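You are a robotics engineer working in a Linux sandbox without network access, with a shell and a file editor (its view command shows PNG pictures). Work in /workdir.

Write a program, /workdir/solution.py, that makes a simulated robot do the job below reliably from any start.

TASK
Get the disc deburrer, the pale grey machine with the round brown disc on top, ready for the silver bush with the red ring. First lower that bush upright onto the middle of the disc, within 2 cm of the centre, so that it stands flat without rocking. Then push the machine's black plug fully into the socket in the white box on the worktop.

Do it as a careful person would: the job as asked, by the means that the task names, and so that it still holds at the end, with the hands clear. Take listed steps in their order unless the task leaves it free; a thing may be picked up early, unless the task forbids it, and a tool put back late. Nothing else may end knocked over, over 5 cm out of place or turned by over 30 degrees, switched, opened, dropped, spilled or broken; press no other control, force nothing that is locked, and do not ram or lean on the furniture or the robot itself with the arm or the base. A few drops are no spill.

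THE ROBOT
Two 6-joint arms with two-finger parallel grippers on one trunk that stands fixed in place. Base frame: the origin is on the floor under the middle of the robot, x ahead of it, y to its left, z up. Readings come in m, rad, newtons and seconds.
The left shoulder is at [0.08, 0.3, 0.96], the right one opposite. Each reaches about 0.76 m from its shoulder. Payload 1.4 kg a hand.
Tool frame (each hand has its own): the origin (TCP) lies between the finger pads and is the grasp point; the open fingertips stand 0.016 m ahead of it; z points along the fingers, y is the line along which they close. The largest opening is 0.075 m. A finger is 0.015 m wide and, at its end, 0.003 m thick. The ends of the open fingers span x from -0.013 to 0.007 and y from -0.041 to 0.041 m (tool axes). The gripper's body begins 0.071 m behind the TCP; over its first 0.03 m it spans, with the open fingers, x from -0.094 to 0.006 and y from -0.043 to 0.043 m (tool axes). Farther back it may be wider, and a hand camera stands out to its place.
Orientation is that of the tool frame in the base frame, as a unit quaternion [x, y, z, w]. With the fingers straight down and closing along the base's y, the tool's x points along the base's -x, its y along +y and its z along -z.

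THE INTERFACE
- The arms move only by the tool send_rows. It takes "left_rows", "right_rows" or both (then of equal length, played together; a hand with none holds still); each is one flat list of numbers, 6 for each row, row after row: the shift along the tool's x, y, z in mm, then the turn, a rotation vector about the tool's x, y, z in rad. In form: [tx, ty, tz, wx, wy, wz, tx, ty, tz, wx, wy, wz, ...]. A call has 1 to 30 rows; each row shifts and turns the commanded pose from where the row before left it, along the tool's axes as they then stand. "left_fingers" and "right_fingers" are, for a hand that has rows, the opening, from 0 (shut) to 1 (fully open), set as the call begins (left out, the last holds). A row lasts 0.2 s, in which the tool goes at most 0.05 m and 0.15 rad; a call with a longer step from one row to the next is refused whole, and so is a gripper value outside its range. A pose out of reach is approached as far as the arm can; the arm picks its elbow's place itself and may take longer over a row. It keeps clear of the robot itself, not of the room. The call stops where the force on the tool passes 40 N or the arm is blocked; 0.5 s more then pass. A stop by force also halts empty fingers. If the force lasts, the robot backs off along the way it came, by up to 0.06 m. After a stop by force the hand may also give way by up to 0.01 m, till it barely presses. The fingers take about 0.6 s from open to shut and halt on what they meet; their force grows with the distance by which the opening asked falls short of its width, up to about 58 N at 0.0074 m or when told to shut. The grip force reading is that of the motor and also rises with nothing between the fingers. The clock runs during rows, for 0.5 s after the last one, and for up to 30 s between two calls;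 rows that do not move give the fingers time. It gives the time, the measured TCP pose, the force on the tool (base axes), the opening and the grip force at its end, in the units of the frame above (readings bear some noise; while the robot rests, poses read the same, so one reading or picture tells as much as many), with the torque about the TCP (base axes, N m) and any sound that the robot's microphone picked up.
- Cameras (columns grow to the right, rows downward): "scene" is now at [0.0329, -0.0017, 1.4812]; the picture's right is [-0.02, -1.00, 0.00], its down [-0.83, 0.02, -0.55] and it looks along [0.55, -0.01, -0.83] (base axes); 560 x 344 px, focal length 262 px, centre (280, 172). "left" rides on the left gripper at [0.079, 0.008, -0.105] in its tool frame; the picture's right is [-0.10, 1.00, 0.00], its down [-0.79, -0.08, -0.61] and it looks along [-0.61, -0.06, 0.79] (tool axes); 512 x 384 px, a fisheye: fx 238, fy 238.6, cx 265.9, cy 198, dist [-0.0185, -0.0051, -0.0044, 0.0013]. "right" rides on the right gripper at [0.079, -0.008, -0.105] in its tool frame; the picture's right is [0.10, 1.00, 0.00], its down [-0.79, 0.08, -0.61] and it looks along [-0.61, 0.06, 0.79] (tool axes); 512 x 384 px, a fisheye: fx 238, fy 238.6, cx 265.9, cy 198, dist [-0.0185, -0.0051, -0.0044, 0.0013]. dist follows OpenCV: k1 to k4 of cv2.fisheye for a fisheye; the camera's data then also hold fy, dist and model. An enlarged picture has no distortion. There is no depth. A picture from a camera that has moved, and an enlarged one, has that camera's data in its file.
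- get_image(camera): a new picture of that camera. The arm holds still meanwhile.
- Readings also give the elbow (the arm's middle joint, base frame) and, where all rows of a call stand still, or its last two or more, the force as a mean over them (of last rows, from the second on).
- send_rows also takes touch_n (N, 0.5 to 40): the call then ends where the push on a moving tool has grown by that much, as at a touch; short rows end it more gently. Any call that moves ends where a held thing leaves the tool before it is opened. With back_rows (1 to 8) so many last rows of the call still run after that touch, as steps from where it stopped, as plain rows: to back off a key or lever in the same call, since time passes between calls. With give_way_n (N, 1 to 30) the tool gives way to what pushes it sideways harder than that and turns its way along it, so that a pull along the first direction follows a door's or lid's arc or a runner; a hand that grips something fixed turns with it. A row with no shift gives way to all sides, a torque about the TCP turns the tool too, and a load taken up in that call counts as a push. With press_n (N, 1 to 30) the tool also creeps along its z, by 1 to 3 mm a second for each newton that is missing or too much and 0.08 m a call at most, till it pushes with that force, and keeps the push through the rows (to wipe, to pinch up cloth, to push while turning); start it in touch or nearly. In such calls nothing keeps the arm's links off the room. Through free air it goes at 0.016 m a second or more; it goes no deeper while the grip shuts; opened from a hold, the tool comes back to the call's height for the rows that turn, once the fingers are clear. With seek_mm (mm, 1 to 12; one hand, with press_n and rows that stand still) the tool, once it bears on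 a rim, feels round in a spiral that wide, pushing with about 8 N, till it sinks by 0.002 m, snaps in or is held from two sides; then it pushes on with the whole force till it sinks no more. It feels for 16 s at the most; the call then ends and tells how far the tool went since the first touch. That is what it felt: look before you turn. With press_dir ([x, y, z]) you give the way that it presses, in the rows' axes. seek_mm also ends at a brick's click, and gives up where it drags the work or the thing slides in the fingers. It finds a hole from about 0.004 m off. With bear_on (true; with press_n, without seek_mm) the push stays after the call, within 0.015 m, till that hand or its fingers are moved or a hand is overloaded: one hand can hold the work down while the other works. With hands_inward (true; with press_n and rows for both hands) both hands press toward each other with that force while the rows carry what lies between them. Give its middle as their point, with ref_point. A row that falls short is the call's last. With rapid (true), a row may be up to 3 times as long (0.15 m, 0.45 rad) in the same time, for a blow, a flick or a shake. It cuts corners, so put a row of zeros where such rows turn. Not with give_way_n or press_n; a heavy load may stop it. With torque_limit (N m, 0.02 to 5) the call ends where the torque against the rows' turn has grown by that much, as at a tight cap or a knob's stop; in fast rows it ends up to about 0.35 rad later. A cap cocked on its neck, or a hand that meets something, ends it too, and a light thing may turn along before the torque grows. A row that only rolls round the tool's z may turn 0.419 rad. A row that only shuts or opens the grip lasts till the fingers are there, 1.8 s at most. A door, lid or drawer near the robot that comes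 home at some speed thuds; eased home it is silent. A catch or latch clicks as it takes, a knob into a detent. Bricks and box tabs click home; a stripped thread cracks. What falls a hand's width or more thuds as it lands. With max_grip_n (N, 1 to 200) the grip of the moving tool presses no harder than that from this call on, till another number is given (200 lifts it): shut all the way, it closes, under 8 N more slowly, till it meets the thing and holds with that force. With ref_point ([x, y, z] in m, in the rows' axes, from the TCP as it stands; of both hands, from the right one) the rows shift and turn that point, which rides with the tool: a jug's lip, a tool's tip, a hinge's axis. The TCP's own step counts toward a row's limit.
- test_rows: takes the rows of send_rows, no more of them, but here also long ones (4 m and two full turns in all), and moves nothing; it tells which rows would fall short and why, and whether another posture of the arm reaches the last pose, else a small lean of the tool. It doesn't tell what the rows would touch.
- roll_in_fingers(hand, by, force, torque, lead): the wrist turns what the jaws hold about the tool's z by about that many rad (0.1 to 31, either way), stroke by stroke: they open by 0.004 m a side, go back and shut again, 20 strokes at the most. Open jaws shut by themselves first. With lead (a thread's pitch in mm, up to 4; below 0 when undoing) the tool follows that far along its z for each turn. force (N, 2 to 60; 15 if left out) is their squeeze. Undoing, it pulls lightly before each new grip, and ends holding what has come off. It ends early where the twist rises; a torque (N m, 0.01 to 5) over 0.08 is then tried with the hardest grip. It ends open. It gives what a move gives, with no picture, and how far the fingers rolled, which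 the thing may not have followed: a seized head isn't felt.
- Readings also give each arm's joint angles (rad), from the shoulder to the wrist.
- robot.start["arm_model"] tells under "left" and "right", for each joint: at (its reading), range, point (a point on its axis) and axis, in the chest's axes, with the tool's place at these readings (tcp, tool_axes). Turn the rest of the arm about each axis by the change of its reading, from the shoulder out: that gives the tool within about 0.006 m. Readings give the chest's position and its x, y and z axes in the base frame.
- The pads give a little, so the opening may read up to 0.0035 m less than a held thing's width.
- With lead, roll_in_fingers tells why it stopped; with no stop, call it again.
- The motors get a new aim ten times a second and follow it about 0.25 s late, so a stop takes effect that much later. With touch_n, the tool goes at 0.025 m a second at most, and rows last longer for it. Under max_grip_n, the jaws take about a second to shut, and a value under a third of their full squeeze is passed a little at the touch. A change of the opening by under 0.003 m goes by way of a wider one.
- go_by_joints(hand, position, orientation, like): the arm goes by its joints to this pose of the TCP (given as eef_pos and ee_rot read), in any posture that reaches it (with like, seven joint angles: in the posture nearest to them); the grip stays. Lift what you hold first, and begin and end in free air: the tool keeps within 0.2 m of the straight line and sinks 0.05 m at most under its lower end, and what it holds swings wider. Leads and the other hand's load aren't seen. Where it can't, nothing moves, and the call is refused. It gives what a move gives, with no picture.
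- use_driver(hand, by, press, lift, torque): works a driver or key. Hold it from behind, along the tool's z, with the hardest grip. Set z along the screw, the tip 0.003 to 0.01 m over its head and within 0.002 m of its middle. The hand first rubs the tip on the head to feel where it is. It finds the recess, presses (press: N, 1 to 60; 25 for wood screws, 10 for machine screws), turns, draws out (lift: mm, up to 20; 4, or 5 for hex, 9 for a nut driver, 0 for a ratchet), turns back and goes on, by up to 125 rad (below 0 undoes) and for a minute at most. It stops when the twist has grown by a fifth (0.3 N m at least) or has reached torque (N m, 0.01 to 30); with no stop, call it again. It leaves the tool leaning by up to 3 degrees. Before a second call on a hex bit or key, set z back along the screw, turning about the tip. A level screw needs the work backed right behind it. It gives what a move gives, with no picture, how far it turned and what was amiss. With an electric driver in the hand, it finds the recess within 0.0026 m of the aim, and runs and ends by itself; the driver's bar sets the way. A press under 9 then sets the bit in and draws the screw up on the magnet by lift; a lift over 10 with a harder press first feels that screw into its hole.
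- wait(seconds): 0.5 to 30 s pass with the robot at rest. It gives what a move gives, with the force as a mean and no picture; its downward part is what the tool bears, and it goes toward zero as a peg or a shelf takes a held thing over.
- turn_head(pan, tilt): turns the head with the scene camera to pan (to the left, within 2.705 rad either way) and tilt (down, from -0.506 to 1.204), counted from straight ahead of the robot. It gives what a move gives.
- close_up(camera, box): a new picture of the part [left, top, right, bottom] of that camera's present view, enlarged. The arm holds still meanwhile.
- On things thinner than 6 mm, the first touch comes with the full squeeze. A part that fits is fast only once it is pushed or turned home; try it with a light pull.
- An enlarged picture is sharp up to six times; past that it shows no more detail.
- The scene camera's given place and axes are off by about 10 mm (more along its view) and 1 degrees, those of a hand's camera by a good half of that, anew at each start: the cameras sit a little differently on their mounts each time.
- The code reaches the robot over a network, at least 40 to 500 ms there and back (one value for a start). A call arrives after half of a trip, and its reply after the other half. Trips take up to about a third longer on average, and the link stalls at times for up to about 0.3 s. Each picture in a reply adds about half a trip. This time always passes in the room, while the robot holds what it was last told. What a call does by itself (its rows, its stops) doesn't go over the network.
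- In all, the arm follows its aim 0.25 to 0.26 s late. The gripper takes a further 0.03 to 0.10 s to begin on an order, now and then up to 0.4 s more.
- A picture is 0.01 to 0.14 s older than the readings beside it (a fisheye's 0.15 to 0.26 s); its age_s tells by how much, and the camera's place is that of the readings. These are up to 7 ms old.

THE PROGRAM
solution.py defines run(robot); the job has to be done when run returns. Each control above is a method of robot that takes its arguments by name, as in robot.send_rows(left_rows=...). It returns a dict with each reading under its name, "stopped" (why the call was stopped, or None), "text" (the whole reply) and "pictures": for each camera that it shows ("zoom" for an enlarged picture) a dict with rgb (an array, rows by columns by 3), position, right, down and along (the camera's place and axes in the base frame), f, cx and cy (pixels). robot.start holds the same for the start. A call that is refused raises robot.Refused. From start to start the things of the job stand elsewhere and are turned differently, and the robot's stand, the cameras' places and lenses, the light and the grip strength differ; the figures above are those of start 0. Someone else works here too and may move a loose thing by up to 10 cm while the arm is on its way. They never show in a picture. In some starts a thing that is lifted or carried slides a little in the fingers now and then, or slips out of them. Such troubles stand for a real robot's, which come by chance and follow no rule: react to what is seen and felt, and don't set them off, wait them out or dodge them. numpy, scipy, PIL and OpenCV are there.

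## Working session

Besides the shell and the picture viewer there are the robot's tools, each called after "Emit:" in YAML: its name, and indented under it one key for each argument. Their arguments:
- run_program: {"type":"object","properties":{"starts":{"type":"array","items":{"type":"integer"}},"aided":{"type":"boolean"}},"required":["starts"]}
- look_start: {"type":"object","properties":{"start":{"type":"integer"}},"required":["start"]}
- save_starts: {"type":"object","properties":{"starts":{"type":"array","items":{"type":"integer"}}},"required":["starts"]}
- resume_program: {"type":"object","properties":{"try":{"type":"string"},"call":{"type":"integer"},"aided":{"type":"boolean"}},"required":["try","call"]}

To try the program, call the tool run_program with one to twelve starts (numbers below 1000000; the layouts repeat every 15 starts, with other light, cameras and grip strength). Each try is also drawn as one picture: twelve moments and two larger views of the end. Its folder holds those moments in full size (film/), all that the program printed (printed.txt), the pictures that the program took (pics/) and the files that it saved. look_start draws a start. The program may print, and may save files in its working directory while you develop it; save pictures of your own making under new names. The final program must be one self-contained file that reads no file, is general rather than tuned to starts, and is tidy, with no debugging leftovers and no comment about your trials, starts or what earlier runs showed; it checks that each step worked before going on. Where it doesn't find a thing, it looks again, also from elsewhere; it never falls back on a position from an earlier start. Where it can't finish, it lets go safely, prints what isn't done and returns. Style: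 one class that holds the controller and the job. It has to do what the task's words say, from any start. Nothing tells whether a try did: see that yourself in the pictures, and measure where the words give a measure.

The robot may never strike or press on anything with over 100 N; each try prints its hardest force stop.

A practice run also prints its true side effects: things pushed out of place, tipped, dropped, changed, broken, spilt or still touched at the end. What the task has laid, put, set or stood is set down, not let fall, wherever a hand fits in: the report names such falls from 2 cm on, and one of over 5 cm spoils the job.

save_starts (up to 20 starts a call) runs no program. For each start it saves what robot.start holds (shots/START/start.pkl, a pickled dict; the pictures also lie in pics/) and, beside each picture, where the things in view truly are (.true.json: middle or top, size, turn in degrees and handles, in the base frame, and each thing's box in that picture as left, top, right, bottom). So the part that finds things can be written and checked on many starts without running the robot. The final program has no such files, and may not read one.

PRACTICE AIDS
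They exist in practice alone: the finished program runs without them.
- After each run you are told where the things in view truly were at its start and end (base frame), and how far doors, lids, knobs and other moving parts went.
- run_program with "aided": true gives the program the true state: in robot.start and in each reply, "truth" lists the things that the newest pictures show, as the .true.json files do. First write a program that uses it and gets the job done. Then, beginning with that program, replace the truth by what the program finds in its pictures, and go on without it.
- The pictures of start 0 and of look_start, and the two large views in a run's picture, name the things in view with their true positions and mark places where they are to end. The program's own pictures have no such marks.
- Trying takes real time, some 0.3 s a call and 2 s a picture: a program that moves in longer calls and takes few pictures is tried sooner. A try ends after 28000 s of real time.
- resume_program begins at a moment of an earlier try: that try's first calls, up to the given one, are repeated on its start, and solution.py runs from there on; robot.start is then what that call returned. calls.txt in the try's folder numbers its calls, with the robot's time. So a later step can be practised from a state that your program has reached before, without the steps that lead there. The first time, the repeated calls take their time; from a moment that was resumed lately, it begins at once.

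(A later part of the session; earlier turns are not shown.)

```bash
cd /workdir/dev; cat p1.py p2.py
```

```text
"""Stand the red-ringed bush on the deburrer's disc, then push the deburrer's plug into its socket."""
import itertools

import cv2
import numpy as np
from numpy.linalg import inv, norm
from scipy.spatial import ConvexHull
from scipy.spatial.transform import Rotation

X, Y, Z = np.eye(3)
DARK, BRIGHT, EITHER, LINE, RED = 1, -1, 0, 2, 3    # what an outline's inside is like; LINE is a thin dark line
NOTHING = dict(pose=None, score=0.0, shown=0.0, length=0.0)


# ---------------------------------------------------------------- geometry (poses are 4 x 4; all of it broadcasts)

def unit(v):
    return v / (norm(v, axis=-1, keepdims=True) + 1e-12)


def turn(vector):
    return Rotation.from_rotvec(np.reshape(vector, (-1, 3))).as_matrix().reshape(np.shape(vector)[:-1] + (3, 3))


def about(axis, degrees):
    return turn(np.multiply.outer(np.radians(degrees), axis))


def pose(place, R=np.eye(3)):
    P = np.zeros(np.broadcast_shapes(np.shape(place)[:-1], R.shape[:-2]) + (4, 4))
    P[..., :3, :3], P[..., :3, 3], P[..., 3, 3] = R, place, 1
    return P


def at(P):
    return P[..., :3, 3]


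def axes(P):
    return P[..., :3, :3]


def apply(P, points):
    return points @ axes(P).swapaxes(-1, -2) + (at(P) if np.ndim(points) == 1 else at(P)[..., None, :])


def moved(P, shift, angle=np.zeros(3)):
    """P shifted, and turned about its own origin, both in base axes."""
    return pose(at(P) + shift, turn(angle) @ axes(P))


def twist(A, B):
    """The shift and the turn that take pose A to pose B."""
    R = axes(B) @ axes(A).swapaxes(-1, -2)
    angle = Rotation.from_matrix(R.reshape(-1, 3, 3)).as_rotvec().reshape(R.shape[:-1])
    return np.concatenate([at(B) - at(A), angle], -1)


def grid(*ranges):
    return np.stack(np.meshgrid(*ranges, indexing="ij"), -1).reshape(-1, len(ranges))


def cuboid(P, half):
    """The planes round a box: a point p is inside where planes @ (p, 1) < 0."""
    normals = np.vstack([axes(P).T, -axes(P).T])
    return np.c_[normals, -normals @ at(P) - np.tile(half, 2)]


def shades(planes, eye, points, margin=0.0):
    """Whether the solid inside these planes lies between the eye and the points."""
    a, b = [p @ planes[:, :3].T + planes[:, 3] - margin for p in (eye[..., None, :], points)]
    share = a / (a - b + 1e-12)
    near, far = np.where(a > b, share, -np.inf).max(-1), np.where(a < b, share, np.inf).min(-1)
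    return (near < far) & (near < 1) & (far > 0)


def distance(box, points):
    """Signed distance of points from a box."""
    d = np.abs(apply(inv(box[0]), points)) - box[1]
    return norm(np.maximum(d, 0), axis=-1) + np.minimum(d.max(-1), 0)


def spread(shift, degrees):
    """Standard deviations of a pose."""
    return np.r_[np.broadcast_to(shift, 3), np.radians(np.broadcast_to(degrees, 3))]


# ---------------------------------------------------------------- pictures

def camera(picture):
    rgb = cv2.GaussianBlur(picture["rgb"].astype(np.float32), (0, 0), 0.9)
    R = Rotation.from_matrix(np.array([picture[k] for k in ("right", "down", "along")]).T).as_matrix()
    return dict(pose=pose(picture["position"], R), f=picture["f"], centre=np.array([picture["cx"], picture["cy"]]),
                size=np.array(rgb.shape[1::-1]), rgb=rgb, grey=rgb.mean(2) + 12, screens=[],
                red=(rgb[..., 0] - rgb[..., 1:].max(2)) / (rgb[..., 0] + 25))


def project(cam, points):
    d = (points - at(cam["pose"])) @ axes(cam["pose"])
    return cam["centre"] + cam["f"] * d[..., :2] / np.maximum(d[..., 2:], 1e-3)


def ray(cam, uv):
    d = (uv - cam["centre"]) / cam["f"]
    return unit(np.concatenate([d, np.ones_like(d[..., :1])], -1)) @ axes(cam["pose"]).T


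def on_level(cam, uv, z):
    d = ray(cam, uv)
    return at(cam["pose"]) + d * (z - cam["pose"][2, 3]) / d[..., 2:]


def scale(cam, point):
    """Pixels to the metre at a point."""
    return cam["f"] / np.maximum((point - at(cam["pose"])) @ cam["pose"][:3, 2], 1e-3)


def sightline(cam, P):
    """The covariance of a place taken from one picture, which is unsure along the line of sight."""
    line = unit(at(P) - at(cam["pose"]))
    return 0.0008 ** 2 * np.eye(3) + 0.005 ** 2 * np.outer(line, line)


def within(cam, uv, margin=3):
    return ((uv > margin) & (uv < cam["size"] - 1 - margin)).all(-1)


def sample(image, uv):
    spots = np.resize(uv.astype(np.float32), (uv.size // 1024 + 1, 512, 2))
    values = cv2.remap(image, spots, None, cv2.INTER_LINEAR, borderMode=cv2.BORDER_REPLICATE)
    return values.reshape((-1,) + image.shape[2:])[:uv.size // 2].reshape(uv.shape[:-1] + image.shape[2:])


# ---------------------------------------------------------------- outlines
# An outline has one row for each point: place, tangent, outward direction, kind and weight, in the thing's frame.

def outline(points, tangent, outward, kind, weight=1.0):
    parts = [np.broadcast_to(v, points.shape) for v in (points, tangent, outward)]
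    return np.concatenate(parts + [np.broadcast_to(v, points.shape[:-1])[..., None] for v in (kind, weight)], -1)


def joined(*parts):
    lead = np.broadcast_shapes(*[p.shape[:-2] for p in parts])
    return np.concatenate([np.broadcast_to(p, lead + p.shape[-2:]) for p in parts], -2)


def circle(centre, radius, n, kind, axis=Z):
    out = about(axis, np.arange(n) * 360 / n) @ X
    return outline(centre + radius * out, np.cross(axis, out), out, kind)


def rod(eye, start, end, radius, n, kind):
    """The two flanks of a cylinder."""
    along = unit(end - start)
    side = unit(np.cross(along, start - eye))[..., None, :]
    return joined(*[outline(np.linspace(start, end, n) + radius * out, along, out, kind) for out in (side, -side)])


def block(eye, centre, half, radius, n, kind):
    """The silhouette of a box with rounded edges."""
    inner, parts = np.array(half) - radius, []
    for k, sa, sb in itertools.product(range(3), (1, -1), (1, -1)):
        e, a, b = np.roll(np.eye(3), -k, 0) * [[1], [sa], [sb]]
        middle, count = centre + inner * (a + b), max(2, round(n * inner[k] / inner.max()))
        flanks = rod(eye, middle - inner * e, middle + inner * e, radius, count, kind)
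        flanks = np.where((flanks[..., :1, 6:9] @ (a + b) > 0)[..., None], flanks[..., :count, :], flanks[..., count:, :])
        flanks[..., 10] = (flanks[..., 6:9] @ a >= 0) & (flanks[..., 6:9] @ b >= 0)
        parts.append(flanks)
    return joined(*parts)


def seen_as(cam, shape, P):
    """A thing's outline at pose P: points, pixels, pixel normals, their change with a shift, kinds and weights."""
    eye = at(cam["pose"])
    rows = shape(apply(inv(P), eye))
    points, R = apply(P, rows[..., :3]), axes(P).swapaxes(-1, -2)
    plane = np.cross(rows[..., 3:6] @ R, points - eye)
    plane *= np.sign((plane * (rows[..., 6:9] @ R)).sum(-1, keepdims=True) + 1e-15)
    normal = plane @ cam["pose"][:3, :2]
    gain = plane / (norm(normal, axis=-1, keepdims=True) + 1e-12) * scale(cam, points)[..., None]
    uv = project(cam, points)
    shown = within(cam, uv)
    for screen in cam["screens"]:
        shown &= ~shades(screen, eye, points, 0.0015)
    weight = rows[..., 10] * norm(plane, axis=-1) / norm(points - eye, axis=-1)
    return points, uv, unit(normal), gain, rows[..., 9], weight * shown, weight


def nearest_edges(cam, uv, normal, kind, reach, width, weak=0.015):
    """For each point, the way along its normal to the best edge of its kind, and that edge's strength (0 to 1)."""
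    s = np.arange(-2 * (reach + width + 1), 2 * (reach + width + 1) + 1) / 2
    spots = uv[:, None] + s[:, None] * normal[:, None]
    side = 1.5 * normal[:, None, ::-1] * (1, -1)
    grey, red = [sum(sample(cam[key], spots + k * side) for k in (-1, 0, 1)) / 3 for key in ("grey", "red")]
    level = np.where(kind[:, None] == RED, -red, grey / grey.mean(1, keepdims=True))
    slope = np.roll(level, -2, 1) - np.roll(level, 2, 1)
    left, right = np.roll(level, 2 * width, 1), np.roll(level, -2 * width, 1)
    dip = 1.5 * (np.minimum(left, right) - level)
    r = np.select([kind[:, None] == LINE, kind[:, None] == EITHER], [dip, np.abs(slope)], np.sign(kind)[:, None] * slope)
    before, after = np.roll(r, 1, 1), np.roll(r, -1, 1)
    peak = (r >= before) & (r > after) & (r > weak) & (np.abs(s) <= reach)
    merit = peak * r / (np.abs(r) + 4 * weak) * np.exp(-(s / reach) ** 2)
    best = np.arange(len(uv)), merit.argmax(1)
    a, b, c = before[best], r[best], after[best]
    way = s[best[1]] + np.clip(0.25 * (a - c) / np.minimum(a - 2 * b + c, -1e-9), -0.25, 0.25)
    return way, peak[best] * b / (np.abs(b) + 2 * weak)


def fit(cam, shape, P, sigma, reach=0.005, prior=None, swell=0.00005):
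    """Draw an outline onto the picture's edges, from pose P on, held to the prior pose by the deviations sigma.
    Light and blur may make the whole outline swell or shrink by about so much."""
    prior, hold = P if prior is None else prior, np.diag(np.full(7, swell ** -2.0))
    hold[:6, :6] = np.diag(sigma ** -2.0) if sigma.ndim == 1 else inv(sigma @ sigma.T)
    pixels, swollen = scale(cam, at(P)), 0.0
    for span in np.ceil(np.geomspace(max(2, reach * pixels), 2, 7)).astype(int):
        points, uv, normal, gain, kind, weight, whole = seen_as(cam, shape, P)
        use, outer = weight > 0, pixels * np.isin(kind, (EITHER, DARK))[:, None]
        if use.sum() < 8:
            return NOTHING
        uv = uv + swollen * outer * normal
        way, strength = nearest_edges(cam, uv[use], normal[use], kind[use], span, max(2, round(0.0007 * pixels)))
        J, x = np.hstack([gain, np.cross(points - at(P), gain), outer])[use], np.zeros(7)
        for width in np.geomspace(span, max(0.8, span / 5), 6):
            w = weight[use] * strength / (1 + ((way - J @ x) / width) ** 2) ** 2 / max(1, span / 3) ** 2 / 2
            info = J.T @ (w[:, None] * J)
            x = np.linalg.solve(info + hold, J.T @ (w * way) + hold @ np.r_[twist(P, prior), -swollen])
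        P, swollen = moved(P, x[:3], x[3:6]), swollen + x[6]
    met = strength * np.exp(-((way - J @ x) / max(1.5, 0.0005 * pixels)) ** 2)
    return dict(pose=P, score=np.average(met, weights=weight[use]), shown=weight.sum() / whole.sum(),
                length=weight.sum(), info=info[:6, :6], swollen=swollen)


def merit(found):
    return (found["score"] - 0.35) * found["length"]


def likeliest(cam, shape, poses, count, blur=0.0009, boost=1):
    """Of many poses, some unlike ones whose outlines run best along the picture's edges."""
    pixels = np.median(scale(cam, at(poses)))
    soft = cv2.GaussianBlur(np.log(cam["grey"]), (0, 0), blur * pixels)
    slopes = np.dstack(np.gradient(soft)[::-1]) * blur * pixels
    scores = []
    for part in np.array_split(poses, len(poses) // 2000 + 1):
        _, uv, normal, _, kind, weight, _ = seen_as(cam, shape, part)
        slope = sample(slopes, uv)
        size = norm(slope, axis=-1)
        cosine = (slope * normal).sum(-1) / (size + 1e-9)
        met = np.where((np.abs(kind) == 1) & (kind * cosine < 0), 0, cosine ** 8) * size / (size + 0.04)
        scores.append(((met - 0.1) * weight).sum(-1))
    left, chosen = poses[np.argsort(-np.concatenate(scores) * boost)[:2000]], []
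    while len(left) and len(chosen) < count:
        chosen.append(left[0])
        away = twist(left[0], left)
        along = away[:, :3] @ unit(at(left[0]) - at(cam["pose"]))
        left = left[norm(away / spread(0.0035, 18), axis=1) ** 2 - 0.9 * (along / 0.0035) ** 2 > 1]
    return chosen


# ---------------------------------------------------------------- the things (sizes in m)
# The plug's frame has its origin in the middle of the body, x along the row of pins, z up; the cord leaves along -y.

PLUG = np.array([0.0177, 0.0197, 0.012])        # half sizes of the plug's body
ROUNDING = 0.0056                               # of its edges
STUB = np.array([0, -0.033, 0.0018])            # the end of the stiff sleeve round the cord
PINS = 0.0312                                   # from the middle of the body to the tips of the pins
CORD_ROOT = np.array([0.058, -0.085, -0.076])   # where the cord leaves the machine, from the middle of the disc
CORD = 0.125                                    # how far the sleeve may go from there
DISC = 0.058                                    # radius
BUSH_HEIGHT, BARREL, NECK = 0.057, 0.0175, 0.013
RING = 0.047                                    # the red ring's height on the bush
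BUSH_WEIGHT = 3.0                               # N


def blobs(mask):
    """The pixels of each connected patch, the largest first."""
    count, labels, stats, _ = cv2.connectedComponentsWithStats(mask.astype(np.uint8))
    for k in sorted(range(1, count), key=lambda k: -stats[k, 4])[:8]:
        yield np.argwhere(labels == k)[:, ::-1].astype(float)


def facing(rows, eye):
    """Of a circle round an upright cylinder, the half toward the eye."""
    front = ((eye[..., None, :] - rows[..., :3]) * rows[..., 6:9]).sum(-1) > 0.25 * norm(eye[..., None, :2], axis=-1)
    return outline(rows[..., :3] + 0 * eye[..., None, :], rows[..., 3:6], rows[..., 6:9], rows[..., 9], front * rows[..., 10])


def machine_outline(eye):
    """Origin: the middle of the disc's top."""
    case = block(eye, -0.0512 * Z, (0.0795, 0.0847, 0.04), 0.012, 30, EITHER)
    case[..., 10] *= (case[..., 2] > -0.075) & ~shades(cuboid(pose(-0.006 * Z), (0.064, 0.064, 0.006)), eye, case[..., :3])
    return joined(case, circle(0 * Z, DISC, 48, EITHER), circle(0 * Z, 0.0067, 12, BRIGHT),
                  facing(circle(-0.011 * Z, 0.0643, 64, DARK), eye))


def find_discs(cam):
    """Where the middle of a round, level, brown disc may be."""
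    r, g, b = np.moveaxis(cam["rgb"] / np.percentile(cam["rgb"], 90, (0, 1)), 2, 0)
    brown = (r - b > 0.13 * (r + 0.1)) & (g > 0.53 * r) & (g > 0.93 * b) & (r < 0.85)
    for pixels in blobs(cv2.morphologyEx(brown.astype(np.uint8), cv2.MORPH_OPEN, np.ones((3, 3)))):
        rim = cv2.convexHull(pixels.astype(np.float32))[:, 0]
        if len(rim) > 7 and (ray(cam, rim)[:, 2] < -0.1).all():
            eye = at(cam["pose"])
            flat = on_level(cam, rim, eye[2] - 1)[:, :2].astype(np.float32)
            middle, radius = cv2.minEnclosingCircle(flat)
            if cv2.contourArea(flat) > 0.75 * np.pi * radius ** 2:
                place = eye + (np.r_[middle, eye[2] - 1] - eye) * DISC / radius
                if 0.6 < place[2] < 1.25:
                    yield place


def find_machine(cam, expected, sigma, span=0.04):
    """The machine, within span of where it is expected."""
    way, offsets = at(expected) - at(cam["pose"]), np.arange(-span, span, 0.004)
    swings = grid(offsets, offsets, np.array([-1, 0, 1]) * sigma[3] * norm(way)) @ axes(cam["pose"]).T / norm(way)
    places = at(cam["pose"]) + (turn(swings) @ way) * (1 + np.array([-0.4, 0, 0.4]) * span / norm(way))[:, None, None]
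    poses = pose(places, turn(swings) @ axes(expected)).reshape(-1, 4, 4)
    guesses = [expected] + likeliest(cam, machine_outline, poses, 8, 0.002)
    return max((fit(cam, machine_outline, P, sigma, 0.006, expected) for P in guesses), key=merit)


def peaks(image, apart, least):
    """The pixels where an image has a local maximum, the highest first."""
    spots = np.argwhere((image == cv2.dilate(image, np.ones((int(apart) | 1,) * 2))) & (image > least))
    return spots[np.argsort(-image[tuple(spots.T)]), ::-1].astype(float)


def socket_outline(eye):
    """Origin: the middle of the plate's top; the holes lie along y."""
    rim = block(eye, -0.005 * Z, (0.042, 0.042, 0.005), 0.003, 24, EITHER)
    rim[..., 10] *= (rim[..., 2] > -0.004) & (np.abs(rim[..., 5]) < 0.5)
    holes = [circle(side * 0.0095 * Y, 0.0028, 16, DARK) for side in (1, -1)]
    seams = [outline(out * 0.042 + np.linspace(-0.034, 0.034, 16)[:, None] * along - 0.0085 * Z + 0 * eye[..., None, :], along,
                     -Z, LINE, (eye @ out - 0.042 > 0.6 * eye[..., 2])[..., None]) for out, along in ((-X, Y), (Y, X), (-Y, X))]
    return joined(rim, circle(0 * Z, 0.02485, 48, LINE), *holes, *seams)


def find_socket(cam, expected, sigma, span=0.05):
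    """The socket, from a pair of dark spots on a light ground, within span of where it is expected."""
    pixels, eye, grey = scale(cam, at(expected)), at(cam["pose"]), np.log(cam["grey"])
    disc = cv2.getStructuringElement(cv2.MORPH_ELLIPSE, (int(0.011 * pixels) | 1,) * 2)
    ground = cv2.morphologyEx(grey, cv2.MORPH_CLOSE, disc)
    dark = cv2.GaussianBlur(ground - grey, (0, 0), 0.001 * pixels) * (ground > np.percentile(grey, 98) - 0.6)
    spots = peaks(dark, 0.005 * pixels, 0.03)
    spots = spots[norm(spots - project(cam, at(expected)), axis=1) < (span + 0.01) * pixels][:150]
    rays, poses = ray(cam, spots), []
    for tilt in about(cam["pose"][:3, 0], np.array([-1.5, -0.75, 0, 0.75, 1.5]) * np.degrees(sigma[3])):
        R = tilt @ axes(expected)
        flat = rays / np.maximum(-rays @ R[:, 2:], 0.02)
        a, b = np.triu_indices(len(flat), 1)
        line = (flat[a] - flat[b]) @ R
        places = eye + (flat[a] + flat[b]) / 2 * 0.019 / norm(line, axis=1, keepdims=True)
        angles = (np.degrees(np.arctan2(line[:, 1], line[:, 0])) % 180) - 90
        off = places - at(expected)
        near = (norm(off, axis=1) < span) & (np.abs(off[:, 2]) < 0.06) & (np.abs(angles) < 3 * np.degrees(sigma[5]) + 5)
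        poses += list(pose(places[near], R @ about(Z, angles[near])))
    offsets = np.arange(-0.012, 0.013, 0.001)
    guesses = likeliest(cam, socket_outline, moved(expected, grid(offsets, offsets) @ cam["pose"][:3, :2].T), 2)
    guesses += likeliest(cam, socket_outline, np.array(poses), 4) if poses else []
    return max((fit(cam, socket_outline, P, sigma, 0.004, expected) for P in guesses), key=merit)


def plate_colour(cam, socket):
    return np.percentile(sample(cam["rgb"], project(cam, apply(socket, 0.033 * about(Z, np.arange(12) * 30) @ X))), 65, 0)


def bush_outline(eye):
    """Origin: the middle of the foot."""
    bands = [facing(circle(h * Z, NECK, 32, RED), eye) for h in (RING - 0.0024, RING + 0.0025)]
    bands[0][..., 6:9], bands[1][..., 6:9] = -Z, Z
    top = joined(circle(BUSH_HEIGHT * Z, 0.00465, 12, DARK), circle(BUSH_HEIGHT * Z, 0.0127, 24, EITHER))
    top = outline(top[:, :3] + 0 * eye[..., None, :], top[:, 3:6], top[:, 6:9], top[:, 9],
                  eye[..., 2:] - BUSH_HEIGHT > 0.15 * norm(eye, axis=-1, keepdims=True))
    return joined(rod(eye, 0.002 * Z, 0.032 * Z, BARREL, 12, EITHER), rod(eye, 0.04 * Z, 0.055 * Z, NECK, 8, EITHER),
                  facing(circle(0.0005 * Z, BARREL, 32, EITHER), eye), top, *bands)


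def bush_poses(cam, places, lying):
    """The bush standing or lying on these places, as far as nothing hides them."""
    for screen in cam["screens"]:
        places = places[~shades(screen, at(cam["pose"]), places + BARREL * Z)]
    if not lying:
        return pose(places)
    return (pose(places[:, None] + BARREL * Z, about(Z, np.arange(0, 360, 15)) @ about(Y, 90)) @ pose(-0.025 * Z)).reshape(-1, 4, 4)


def find_bush(cam, poses, sigma):
    """The likeliest of these poses of the bush: red on its ring, and neither above nor below it."""
    if not len(poses):
        return NOTHING
    toward = apply(inv(poses), at(cam["pose"]))
    around = about(Z, np.degrees(np.arctan2(toward[:, 1:2], toward[:, :1])) + (-45, -20, 0, 20, 45)) @ X * NECK
    below, ring, above = [project(cam, apply(poses, around + h * Z)) for h in (RING - 0.006, RING, RING + 0.006)]
    red = sample(cam["red"], ring)
    band = np.minimum(red - sample(cam["red"], below), red - sample(cam["red"], above)).mean(1) * within(cam, ring).all(1)
    poses = poses[band > max(0.06, 0.5 * band.max())]
    guesses = likeliest(cam, bush_outline, poses, 4) if len(poses) else []
    return max((fit(cam, bush_outline, P, sigma, 0.004) for P in guesses), key=merit, default=NOTHING)


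def find_bin(cam, table, R, height=0.09):
    """A box, turned like R, round the largest red thing on the worktop."""
    for pixels in blobs(cam["red"] > 0.3):
        ends = [on_level(cam, pixels, z) @ R for z in (table, table + height)]
        low, high = np.max([e.min(0) for e in ends], 0)[:2], np.min([e.max(0) for e in ends], 0)[:2]
        if (high - low > 0.05).all():
            return [(pose(np.r_[(R @ np.r_[low + high, 0])[:2] / 2, table + height / 2], R), np.r_[high - low, height] / 2)]
    return []


def plug_body(eye, n=5):
    """The silhouette, and the edges between the lighter top and the sides."""
    inner, rim = PLUG - ROUNDING, block(eye, 0 * Z, PLUG, ROUNDING, n, EITHER)
    above = (eye[..., 2] - PLUG[2]) / norm(eye, axis=-1)
    rim[..., 10] *= np.where((rim[..., 8] > 0.7) & (np.abs(above[..., None] - 0.1) < 0.2), 0.5, 1)
    parts = [rim]
    for side, along in ((X, Y), (-X, Y), (Y, X), (-Y, X)):
        middle = inner * (side + Z) + ROUNDING * (np.sin(0.5) * side + np.cos(0.5) * Z)
        shown = ((eye - middle) @ side > 0.25 * norm(eye, axis=-1)) & (above > 0)
        points = np.linspace(middle - inner * along, middle + inner * along, n) + 0 * eye[..., None, :]
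        parts.append(outline(points, along, side - Z, BRIGHT, 0.6 * shown[..., None]))
    return joined(*parts)


def plug_outline(eye):
    body = plug_body(eye, 16)
    body[..., 10] *= ~shades(cuboid(pose(STUB + 0.005 * Y), (0.005, 0.009, 0.005)), eye, body[..., :3])
    pins = [rod(eye, x * X - 0.013 * Z, x * X - 0.028 * Z, 0.0024, 9, EITHER) for x in (-0.0095, 0.0095)]
    rest = joined(rod(eye, STUB + 0.011 * Y, STUB, 0.0053, 7, EITHER), circle(STUB, 0.0053, 12, EITHER, Y), *pins)
    rest[..., 10] *= ~shades(cuboid(np.eye(4), PLUG), eye, rest[..., :3])
    return joined(body, rest)


def leanings(least, most):
    """Turns about level axes, within this range of degrees."""
    steps = np.arange(-105, 106, 15) * (1 + least / 150)
    turns = grid(steps, steps, [0])
    return turn(np.radians(turns[(least <= norm(turns, axis=1)) & (norm(turns, axis=1) <= most)]))


def resting(places, R):
    """Poses of the plug, turned by each R, with its lowest point at each place's height."""
    ends = np.vstack([grid((-0.0095, 0.0095), [0], [-PINS]), grid((-0.018, 0.018), (-0.02, 0.02), (-0.012, 0.012))])
    R = R.reshape(-1, 3, 3)
    return pose(places[:, None] - (R[:, 2] @ ends.T).min(1)[:, None] * Z, R).reshape(-1, 4, 4)


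def plainness(cam, poses, white, screens=()):
    """How far the faces of a plug at these poses would be dark, colourless and even (0 to 1)."""
    eye, spots = at(cam["pose"]), grid([1], (-1, 0, 1), (-1, 0, 1))
    toward = unit(((eye - at(poses))[:, None] @ axes(poses))[:, 0])
    faces = np.array([np.roll(spots, k, 1) * (PLUG - 0.006 * (np.arange(3) != k)) for k in range(3)])
    points = apply(poses, (faces * np.sign(toward)[:, None, None]).reshape(-1, 27, 3))
    uv = project(cam, points)
    weight = np.repeat(toward ** 2 / PLUG, 9, 1) * within(cam, uv)
    for screen in [*cam["screens"], *screens]:
        weight *= ~shades(screen, eye, points)
    colour = (sample(cam["rgb"], uv).reshape(-1, 3, 9, 3) + 10) / (white + 10)
    level = colour.mean(-1)
    uneven, tinted = np.log(level / np.median(level, -1, keepdims=True)), np.ptp(colour, axis=-1) / level
    plain = np.exp(-(uneven / 0.2) ** 2 - (tinted / 0.3) ** 2) * (level < 0.62)
    return (plain.reshape(-1, 27) * weight).sum(1) / (weight.sum(1) + 1e-9)


def plug_guesses(cam, poses, white, count, turns=(0, 90, 180, 270)):
    """Of many poses of the plug, the few that suit the picture best, each with the cord leaving to several sides."""
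    poses = poses[sample(cam["grey"], project(cam, at(poses))) < 0.65 * white.mean()]
    if not len(poses):
        return []
    plain = np.concatenate([plainness(cam, part, white) for part in np.array_split(poses, len(poses) // 5000 + 1)])
    use = plain >= 0.6 * plain.max()
    return [P @ pose(0 * Z, about(Z, k)) for P in likeliest(cam, plug_body, poses[use], count, 0.0011, plain[use]) for k in turns]


def find_plug(cam, guesses, white, sigma, expected, trust):
    """The best fit from these guesses. Nearness to the expected pose counts by trust, and so does little lean from it."""
    fits = []
    for P in guesses + [expected]:
        near = trust and norm(twist(expected, P) / spread(0.016, 40)) < 1
        found = dict(fit(cam, plug_outline, P, sigma, 0.003, expected if near else P, 0.0004), worth=-np.inf)
        if found["score"]:
            P, change = found["pose"], twist(expected, found["pose"])
            plain = plainness(cam, P[None], white, [cuboid(P @ pose(STUB + 0.005 * Y), (0.007, 0.009, 0.007))])[0]
            found["worth"] = (merit(found) * plain ** 0.5 - 0.12 * min(30, tilt(inv(expected) @ P)) - 130 * change[2]
                              + trust * np.exp(-norm(change / spread(0.012, 25)) ** 2))
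        fits.append(found)
    global ALL; ALL = fits  # dev
    return max(fits, key=lambda found: found["worth"])


def find_fingertip(cam, tip, direction):
    """The pixel where a dark finger ends, near the tip's expected place."""
    uv, pixels = project(cam, tip), scale(cam, tip)
    along = unit(project(cam, tip + 0.001 * direction) - uv)
    off = norm(np.dstack(np.indices(cam["grey"].shape)[::-1]) - uv, axis=2) / pixels
    dark, light = np.percentile(cam["grey"][off < 0.022], [2, 70])
    for finger in blobs((cam["grey"] < (dark + light) / 2) & (off < 0.04) & (light > 2 * dark)):
        end = finger[finger @ along > (finger @ along).max() - 0.001 * pixels]
        return end.mean(0) + along * ((end @ along).max() - end.mean(0) @ along)
```

```bash
cd /workdir/dev; cat p3.py p4.py
```

```text
# ---------------------------------------------------------------- the arm and the hand

JOINTS = [0, 1, 3, 4, 5, 6]                         # the readings that are real joints
STIFFNESS = np.array([80, 80, 80, 10, 10, 10.0])    # N m / rad
ELBOW_STEP = 0.05                                   # a row's change of 1 / elbow angle; faster, the arm trails its readings
GIVE = 0.0004                                       # m / N: how far the arm bends without the readings showing it
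FULL = 0.075                                        # the widest opening


def hand_pose(place, azimuth, lean, roll=0):
    """Fingers leaning forward from straight down, toward the azimuth; without roll they close level (degrees)."""
    return pose(place, about(Z, azimuth) @ about(X, roll) @ about(-Y, lean) @ np.diag([-1.0, 1, -1]))


def raised(hand, way):
    """A hand's pose moved upward in the plane of its pads."""
    return moved(hand, way * unit(Z - hand[:3, 1] * hand[2, 1]))


def heading(direction):
    return np.degrees(np.arctan2(direction[..., 1], direction[..., 0]))


def tilt(P):
    return np.degrees(np.arccos(np.clip(P[..., 2, 2], -1, 1)))


def levelled(P):
    """P set upright by the least turn."""
    axis = np.cross(P[..., :3, 2], Z)
    return moved(P, 0, unit(axis) * np.radians(tilt(P))[..., None])


def forward(arm, q):
    """The tool's pose and Jacobian at joint angles q."""
    P, points, lines = np.eye(4), [], []
    for k in range(6):
        points.append(apply(P, arm["point"][k]) + 0 * q[..., :3])
        lines.append(axes(P) @ arm["axis"][k] + 0 * q[..., :3])
        R = turn((q[..., k, None] - arm["at"][k]) * arm["axis"][k])
        P = P @ pose(arm["point"][k] - R @ arm["point"][k], R)
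    P, points, lines = P @ arm["tool"], np.stack(points, -2), np.stack(lines, -2)
    return P, np.concatenate([np.cross(lines, at(P)[..., None, :] - points), lines], -1).swapaxes(-1, -2)


def solve(arm, goals, margin):
    """Joint angles, a margin short of their limits, that bring the tool to these poses' places, turned most like them."""
    low, high = arm["range"].T + [[0, 0, 0.42, 0, 0, 0], [0] * 6] + np.outer([margin, -margin], [1, 1, 1, 1, 1, 0.3])
    q = arm["at"] + 0 * at(goals)[..., :1]
    for lever in np.geomspace(0.3, 0.015, 18):
        (P, J), over = forward(arm, q), np.clip(q, low, high) - q
        weight = np.r_[1, 1, 1, lever, lever, 2.5 * lever]
        miss, J = twist(P, goals) * weight, J * weight[:, None]
        stiffness = J.swapaxes(-1, -2) @ J + np.eye(6) * ((over != 0) + 0.01 * lever ** 2)[..., None]
        step = np.linalg.solve(stiffness, J.swapaxes(-1, -2) @ miss[..., None] + over[..., None])[..., 0]
        q = q + step / np.maximum(1, np.abs(step).max(-1, keepdims=True) / 0.4)
    return q


def feasible(arm, goals, margin, point=np.zeros(3)):
    """These poses, turned about a point of the tool as far as the arm needs to reach them."""
    arm, goals = dict(arm, tool=arm["tool"] @ pose(point)), goals @ pose(point)
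    nearest = forward(arm, solve(arm, goals, margin))[0]
    miss = at(goals) - at(nearest)
    return moved(nearest, miss * (norm(miss, axis=-1, keepdims=True) < 0.003)) @ pose(-point)


def stages(start, end, shift, angle, eased=False, least=0):
    """Poses on the straight way to the end, in steps of at most this shift and angle."""
    way = twist(start, end)
    count = int(max(norm(way[:3]) / shift, norm(way[3:]) / angle, least) * (1.5 if eased else 1)) + 1
    share = np.linspace(0, 1, count + 1)[1:, None]
    share = share ** 2 * (3 - 2 * share) if eased else share
    return list(moved(start, share * way[:3], share * way[3:]))


def hand_points(width):
    """Points on the fingers, the gripper's body and its camera, in the tool frame."""
    z, share, outer, side = grid(np.linspace(0.016, -0.06, 9), (0, 0.33, 0.67, 1), (0, 1), (1, -1)).T
    back = np.interp(z, (-0.045, -0.035, 0.016), (-0.093, -0.06, -0.005))
    fingers = np.stack([0.007 + share * (back - 0.007), side * outer * (0.008 - 0.31 * z), z], 1)
    body = grid((-0.094, -0.044, 0.006), (-0.045, 0, 0.045), (-0.071, -0.1, -0.15))
    points = np.vstack([fingers, body, grid((0.071, 0.093), (-0.02, 0.02), (-0.101, -0.123)), [[0.04, 0, -0.112]]])
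    return points + np.multiply.outer(width, np.outer(np.r_[side, np.zeros(len(points) - len(side))], Y / 2))


def hand_solids(P, width):
    """What a hand at this pose hides from a camera: two wedges and the gripper's body."""
    z, share, outer = grid((0.016, -0.05), (0, 1), (0, 1)).T
    finger = np.stack([0.007 - share * (0.012 + 1.08 * (0.016 - z)), width / 2 + outer * (0.008 - 0.31 * z), z], 1)
    wedges = [ConvexHull(apply(P, finger * [1, side, 1])).equations for side in (1, -1)]
    body = cuboid(P @ pose([-0.044, 0, -0.14]), (0.05, 0.055, 0.095))
    return [np.unique(planes.round(7), axis=0) for planes in wedges] + [body]


def pad_points():
    """Points all over a finger's pad, in the tool frame, and the pad's breadth at each."""
    z, share = grid(np.linspace(0.016, -0.024, 41), np.linspace(0, 1, 21)).T
    breadths = 0.012 + 1.08 * (0.016 - z)
    return np.stack([0.007 - share * breadths, 0 * z, z], 1), breadths


def plug_grips():
    """Ways to hold the plug: on its flanks, over a diagonal, or on its ends short of the cord's sleeve.
    Gives the hand's poses in the plug's frame, its turn from the cord's heading, and what speaks against each."""
    kinds = np.array([(0, 0), (35, 1.3), (41, 0.9), (48, 0.7), (53, 0.8), (58, 1.3), (64, 2.2), (70, 3.5), (90, 0.2)])
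    k, side, lean, rise = grid(range(len(kinds)), (1, -1), np.arange(-15, 71, 5), (-0.002, 0.001, 0.004, 0.007)).T
    swivel, drawback = kinds[k.astype(int)].T
    hands = hand_pose(np.outer(rise, Z), side * swivel - 90, lean) @ pose(np.outer(np.where(swivel % 90, -0.001, -0.006), Z))
    points, breadths = pad_points()
    pad = apply(hands, points)
    room = np.sqrt(np.maximum(0.0072 ** 2 - (pad[..., 2] - np.clip(pad[..., 2], STUB[2], PLUG[2])) ** 2, 0))
    shift = -np.outer((swivel == 90) * side * np.where(room > 0, room + side[:, None] * pad[..., 0], 0).max(1), X)
    covered = (np.abs(pad + shift[:, None]) < PLUG - 0.004).all(-1) @ breadths * 50
    drawback += 40 / (covered + 1) + (rise / 0.012) ** 2 + ((lean - 35) / np.where(lean > 35, 24, 60)) ** 2
    return moved(hands, shift), side * swivel, drawback


def breadth(held):
    """How wide a plug at this pose in the tool frame is between the fingers."""
    return 2 * np.abs(held[..., 1, :3]) @ PLUG


def clearance(poses, width, boxes):
    points = apply(poses, hand_points(width))
    return np.min([distance(box, points).min(-1) for box in boxes], 0)


def arm_model(start, hand):
    model, chest = start["arm_model"][hand], pose(start["chest position"], np.transpose(start["chest axes"]))
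    part = {key: np.array(model[key], float)[JOINTS] for key in ("at", "range", "point", "axis")}
    tool = pose(model["tcp"], Rotation.from_matrix(np.transpose(model["tool_axes"])).as_matrix())
    return dict(part, point=apply(chest, part["point"]), axis=unit(part["axis"] @ axes(chest).T), tool=chest @ tool)


class Job:
    """Moves both arms and does the job. Places are given in the frame that the head's camera sees."""

    def __init__(self, robot):
        self.robot, self.now = robot, dict(robot.start)
        self.wide = robot.start["pictures"]["scene"]
        hands = ("left", "right")
        self.arm = {hand: arm_model(robot.start, hand) for hand in hands}
        self.aim = {hand: self.read(hand) for hand in hands}        # the commanded pose
        self.home = dict(self.aim)
        self.fisheye = {hand: robot.start["pictures"][hand] for hand in hands}
        self.mount = {hand: inv(self.read(hand)) @ camera(self.fisheye[hand])["pose"] for hand in hands}
        self.lens_shift = {hand: np.zeros(3) for hand in hands}     # where its camera truly sits on the hand
        self.fault = {hand: np.zeros(9) for hand in hands}          # errors of six joints and of the frame's origin
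        self.doubt = {hand: np.diag(np.r_[np.radians([1, 1, 1.5, 3.5, 3, 2.5]), [0.015] * 3] ** 2) for hand in hands}
        self.force = dict.fromkeys(hands, 0.0)                      # upward, N
        self.boxes, self.white, self.snapped, self.plug, self.unrest = {}, {}, False, np.eye(4), 0

    # ------------------------------------------------------------ moving

    def read(self, hand):
        return pose(self.now[hand + "_eef_pos"], Rotation.from_quat(self.now[hand + "_ee_rot"]).as_matrix())

    def joints(self, hand):
        return np.array(self.now[hand + "_joint angles"])[JOINTS]

    def width(self, hand):
        return self.now[hand + "_gripper_width"]

    def effect(self, hand, q):
        """How the nine errors shift and turn the tool."""
        return np.hstack([forward(self.arm[hand], q)[1], np.eye(6, 3)])

    def where(self, hand):
        """The tool's pose, corrected by what its camera has seen."""
        off = self.effect(hand, self.joints(hand)) @ self.fault[hand]
        return moved(self.read(hand), off[:3], off[3:])

    def send(self, hand, aims, opening=None, **options):
        """Play one row to each of these commanded poses. Tells whether all were played."""
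        if opening is not None:
            options[hand + "_fingers"] = float(np.clip(opening / FULL, 0, 1))
        for first in range(0, len(aims), 30):
            part, before = np.array(aims[first:first + 30]), self.joints(hand)
            steps = twist(np.eye(4), inv(np.concatenate([[self.aim[hand]], part[:-1]])) @ part)
            reply = self.robot.send_rows(**{hand + "_rows": (steps * spread(1000, np.degrees(1))).ravel().tolist()}, **options)
            self.now.update(reply)
            self.snapped |= "snap" in str(reply.get("heard"))
            self.unrest = min(2, 0.6 + 4 * abs(1 / self.joints(hand)[2] - 1 / before[2]))
            self.doubt[hand] += np.diag(np.r_[0.03 * (self.joints(hand) - before), 0, 0, 0] ** 2)
            if reply["stopped"]:
                self.aim[hand], self.force[hand] = self.read(hand), 0.0
                return False
            self.aim[hand] = part[-1]
        return True

    def glide(self, hand, aims, speed=0.15, **options):
        """Take the command through these poses on straight lines, easing in and out, and rest."""
        path, rows = [self.aim[hand]], [self.aim[hand]]
        for aim in aims:
            path += stages(path[-1], aim, 0.2 * speed, min(0.13, 1.2 * speed), True)
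        swings = np.abs(np.diff(1 / solve(self.arm[hand], np.array(path), 0.03)[:, 2])) / ELBOW_STEP
        for aim, swing in zip(feasible(self.arm[hand], np.array(path[1:]), 0.03), swings):
            rows += stages(rows[-1], aim, 0.048, 0.145, least=swing)
        return self.send(hand, rows[1:] + rows[-1:] * int(min(6, 1 + swings.sum() / 3)), **options)

    def aim_for(self, hand, goal):
        """The command under which the tool truly stands at the goal and exerts the force that is set."""
        q = solve(self.arm[hand], goal, 0)
        off = self.effect(hand, q) @ self.fault[hand]
        return self.loaded(hand, moved(goal, -off[:3], -off[3:]), q, self.force[hand] * Z)

    def loaded(self, hand, aim, q, force):
        """A command with the lead that the soft joints, at angles q, need for this force."""
        P, J = forward(self.arm[hand], q)
        lead = twist(P, forward(self.arm[hand], q + J[:3].T @ force / STIFFNESS)[0])
        return moved(aim, lead[:3], lead[3:])

    def exert(self, hand, force, **options):
        """Make the tool bear a weight where it is, or with a negative force, press down."""
        change, self.force[hand] = force - self.force[hand], force
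        return self.glide(hand, [self.loaded(hand, self.aim[hand], self.joints(hand), change * Z)], **options)

    def set_down(self, hand):
        """Let the soft joints give their load over to what is just beneath, then stop pressing."""
        for _ in range(12):
            self.exert(hand, self.force[hand] - 0.8, speed=0.03)
            if self.aim[hand][2, 3] < self.read(hand)[2, 3] - 0.005:
                break
        self.force[hand] = 0.0
        self.glide(hand, [self.read(hand)], 0.05)

    def ease(self, hand):
        """Go from pressing to barely touching, without lifting what was pressed."""
        here, self.force[hand] = moved(self.where(hand), -GIVE * self.force[hand] * Z), -1.5
        self.go(hand, here)

    def go(self, hand, *goals, **options):
        """Go to these poses. Near full stretch the joints' friction reads as a great force: such a stop is not final."""
        for goal in goals:
            for tries in range(4):
                if self.glide(hand, [self.aim_for(hand, goal)], **options):
                    break
                if tries == 3 or self.joints(hand)[2] > 0.7:
                    return False
        return True

    def settle(self, hand, goal, within=0.0015, tries=6, point=np.zeros(3), speed=0.05):
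        """Lead the command beyond the goal till the soft joints have brought a point of the tool there."""
        for done in range(tries + 1):
            miss = twist(self.where(hand) @ pose(point), goal @ pose(point))
            if norm(miss[:3] / within) < 1 and norm(miss[3:]) < 0.02:
                return True
            miss[2] *= 0.75 if miss[2] < 0 else 1
            aim = moved(self.aim[hand] @ pose(point), miss[:3], miss[3:]) @ pose(-point)
            if done == tries or norm(at(aim) - at(self.aim_for(hand, goal))) > 0.04:
                return False
            self.glide(hand, [aim], speed)

    def fingers(self, hand, opening, **options):
        self.send(hand, [self.aim[hand]] * 4, opening, **options)
        return self.width(hand)

    def reachable(self, hand, goals, point=np.zeros(3), margin=0.1):
        """These poses, turned about a point of the tool as far as the arm needs."""
        arm, shift = dict(self.arm[hand], at=self.arm[hand]["at"] - self.fault[hand][:6]), self.fault[hand][6:]
        return moved(feasible(arm, moved(goals, -shift), margin, point), shift)

    def crowding(self, poses, opening):
        """How near the hand comes to the things at these poses; 1 is a touch."""
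        return np.exp(-clearance(poses, opening, self.boxes.values()) / 0.005)

    def strain(self, hand, poses, opening, rise=0.03):
        """How near these poses, and those a little higher, come to the arm's limits and to the things; 1 is too near."""
        both = np.stack([poses, moved(poses, rise * Z)])
        short = norm(twist(both, self.reachable(hand, both, margin=0.3)), axis=-1).max(0)
        return (short / 0.1) ** 2 + 1.5 * self.crowding(poses, opening)

    # ------------------------------------------------------------ looking

    def surface(self, centre, span, step):
        """Points on whatever is uppermost, within span of a centre."""
        offsets = np.arange(-span, span + step / 2, step)
        points = grid(centre[0] + offsets, centre[1] + offsets, [self.table])
        for P, half in (box for name, box in self.boxes.items() if name != "bin"):
            over = (np.abs(apply(inv(P), points)[:, :2]) < half[:2]).all(1)
            points[over, 2] = np.maximum(points[over, 2], P[2, 3] + half[2])
        return points

    def screens(self, *names):
        return [cuboid(*self.boxes[name]) for name in names if name in self.boxes]

    def close_up(self, name, low, high, size):
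        low, high = np.clip(low, 0, size - 20), np.clip(high, 20, size)
        box = [int(v) for v in np.r_[low, np.maximum(high, low + 20)]]
        return camera(self.robot.close_up(camera=name, box=box)["pictures"]["zoom"])

    def head_view(self, point, span):
        """An enlarged picture from the head, span metres wide round a point."""
        cam = camera(self.wide)
        half = span / 2 * scale(cam, point) * cam["size"] / cam["size"][0]
        return self.close_up("scene", project(cam, point) - half, project(cam, point) + half, cam["size"])

    def face(self, pan, down):
        self.now.update(self.robot.turn_head(pan=float(pan), tilt=float(down)))
        self.wide = self.robot.get_image(camera="scene")["pictures"]["scene"]

    def hand_view(self, hand, points, margin=0.012):
        """An enlarged picture from a hand, once it has come to rest, that takes in these points."""
        if self.unrest:
            self.now.update(self.robot.wait(seconds=float(self.unrest)))
            self.unrest = 0
        lens, shift = self.fisheye[hand], pose(self.lens_shift[hand])
        seen = apply(inv(self.where(hand) @ shift @ self.mount[hand]), np.atleast_2d(points))
        angles = np.arccos(unit(seen)[:, 2:]) * unit(seen[:, :2])
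        uv, pad = [lens["cx"], lens["cy"]] + lens["f"] * angles, lens["f"] * margin / norm(seen, axis=1, keepdims=True)
        low, high = (uv - pad).min(0), (uv + pad).max(0)
        size = np.array(lens["rgb"].shape[1::-1])
        half = np.clip((high - low).max() / 2, 45, 160)
        middle = np.clip((low + high) / 2, half, size - half)
        cam = self.close_up(hand, middle - half, middle + half, size)
        cam["pose"] = self.where(hand) @ shift @ inv(self.read(hand)) @ cam["pose"]
        cam["screens"] = hand_solids(self.where(hand), self.width(hand))[:2]
        return cam

    def calibrate(self, hand, side):
        """Find where the camera sits on the hand, from the open fingertips against the light room."""
        self.glide(hand, [hand_pose(at(self.home[hand]) + [-0.025, 0, 0.095], 0, 15)])
        for lean, azimuth in ((70, 0), (75, 20), (75, -20), (65, 35)):
            self.go(hand, hand_pose([0.46, side * 0.28, self.table + 0.23], side * azimuth, lean), opening=FULL)
            tips = apply(self.where(hand), grid([0.007], np.array([-1, 1]) * (self.width(hand) / 2 + 0.0015), [0.016]))
            cam = self.hand_view(hand, tips, 0.025)
            spots = [find_fingertip(cam, tip, axes(self.where(hand)) @ [0.4, 0, 1]) for tip in tips]
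            if all(spot is not None for spot in spots):
                across = np.array([np.eye(3) - np.outer(d, d) for d in ray(cam, np.array(spots))])
                eye = np.linalg.solve(across.sum(0), (across @ tips[..., None]).sum(0)[:, 0])
                if norm(across @ (tips - eye)[..., None], axis=1).max() < 0.0015 and norm(eye - at(cam["pose"])) < 0.03:
                    self.lens_shift[hand] = (eye - at(cam["pose"])) @ axes(self.where(hand))
                    return
        raise RuntimeError(f"the {hand} camera does not show the fingertips")

    def bearings(self, hand, cam, finder, known, least):
        """Correct the hand's pose by a fixed thing whose pose is known. Gives that thing's pose in the picture, or None."""
        doubt = self.doubt[hand] + np.diag(np.r_[np.radians([0.1, 0.1, 0.1, 0.4, 0.3, 0.3]), [0.0015] * 3] ** 2)
        H = self.effect(hand, self.joints(hand))
        H[:3] += np.cross(H[3:].T, at(known) - at(self.where(hand))).T
        sigma = np.sqrt(np.diag(H @ doubt @ H.T)) + spread(0.004, 1)
        found = finder(cam, known, sigma, min(0.08, 2.5 * sigma[:3].max() + 0.01))
        if found["score"] < least or found["shown"] < 0.25:
            return None
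        noise = inv(found["info"] + np.diag(spread(0.1, 30) ** -2.0)) + np.diag(spread(0.0002, 0.3) ** 2)
        gain = doubt @ H.T @ inv(H @ doubt @ H.T + noise)
        self.fault[hand] += gain @ twist(found["pose"], known)
        self.doubt[hand] = doubt - gain @ H @ doubt
        return found["pose"]

    def survey(self):
        """Find the machine, the socket and the bin from the head."""
        for pan, down in ((None, None), (0, 0.8), (0.6, 0.8), (-0.6, 0.8), (0, 0.45), (1.2, 0.8), (-1.2, 0.8)):
            if pan is not None:
                self.face(pan, down)
            for disc in find_discs(camera(self.wide)):
                way = disc - 0.05 * Z - self.wide["position"]
                self.face(np.radians(heading(way)), np.arctan2(-way[2], norm(way[:2])))
                if self.survey_round(disc):
                    return
        raise RuntimeError("the deburrer and its socket are not to be seen")

    def survey_round(self, disc):
        whole = self.head_view(disc - 0.05 * Z, 0.8)
        socket = find_socket(whole, pose(disc - 0.057 * Z), spread((0.3, 0.3, 0.03), (1.5, 1.5, 30)), 0.3)
        if socket["score"] < 0.3:
            return False
        socket = find_socket(self.head_view(at(socket["pose"]), 0.25), socket["pose"], spread(0.02, (1.5, 1.5, 5)), 0.03)
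        if socket["score"] < 0.55:
            return False
        self.socket = levelled(socket["pose"])
        self.table, R = self.socket[2, 3] - 0.039, axes(self.socket)
        cam = self.head_view(disc - 0.03 * Z, 0.4)
        disc = on_level(cam, project(cam, disc), self.table + 0.096)
        machine = find_machine(cam, pose(disc, R), spread((0.02, 0.02, 0.002), (1, 1, 3)), 0.03)
        if machine["score"] < 0.5:
            return False
        self.machine = levelled(machine["pose"])
        self.boxes = dict(table=(self.socket @ pose([0.32, 0.15, -0.089]), (0.4, 0.6, 0.05)),
                          socket=(self.socket @ pose(-0.0195 * Z), (0.042, 0.042, 0.0195)),
                          case=(self.machine @ pose(-0.0535 * Z), (0.08, 0.085, 0.0425)),
                          disc=(self.machine @ pose(-0.005 * Z), (0.06, 0.06, 0.005)))
        self.boxes.update(zip(["bin"], find_bin(whole, self.table, R)))
        return True

    def park(self, hand):
        """Take a hand back over the things, to beside its place at the start."""
        here = self.where(hand)
        side = np.sign(self.home[hand][1, 3])
        clear = hand_pose([0.42, side * 0.3, self.table + 0.22], 0, 50)
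        self.go(hand, moved(here, max(0, self.table + 0.2 - here[2, 3]) * Z - 0.04 * unit(here[:3, 2] * [1, 1, 0])), clear)
```

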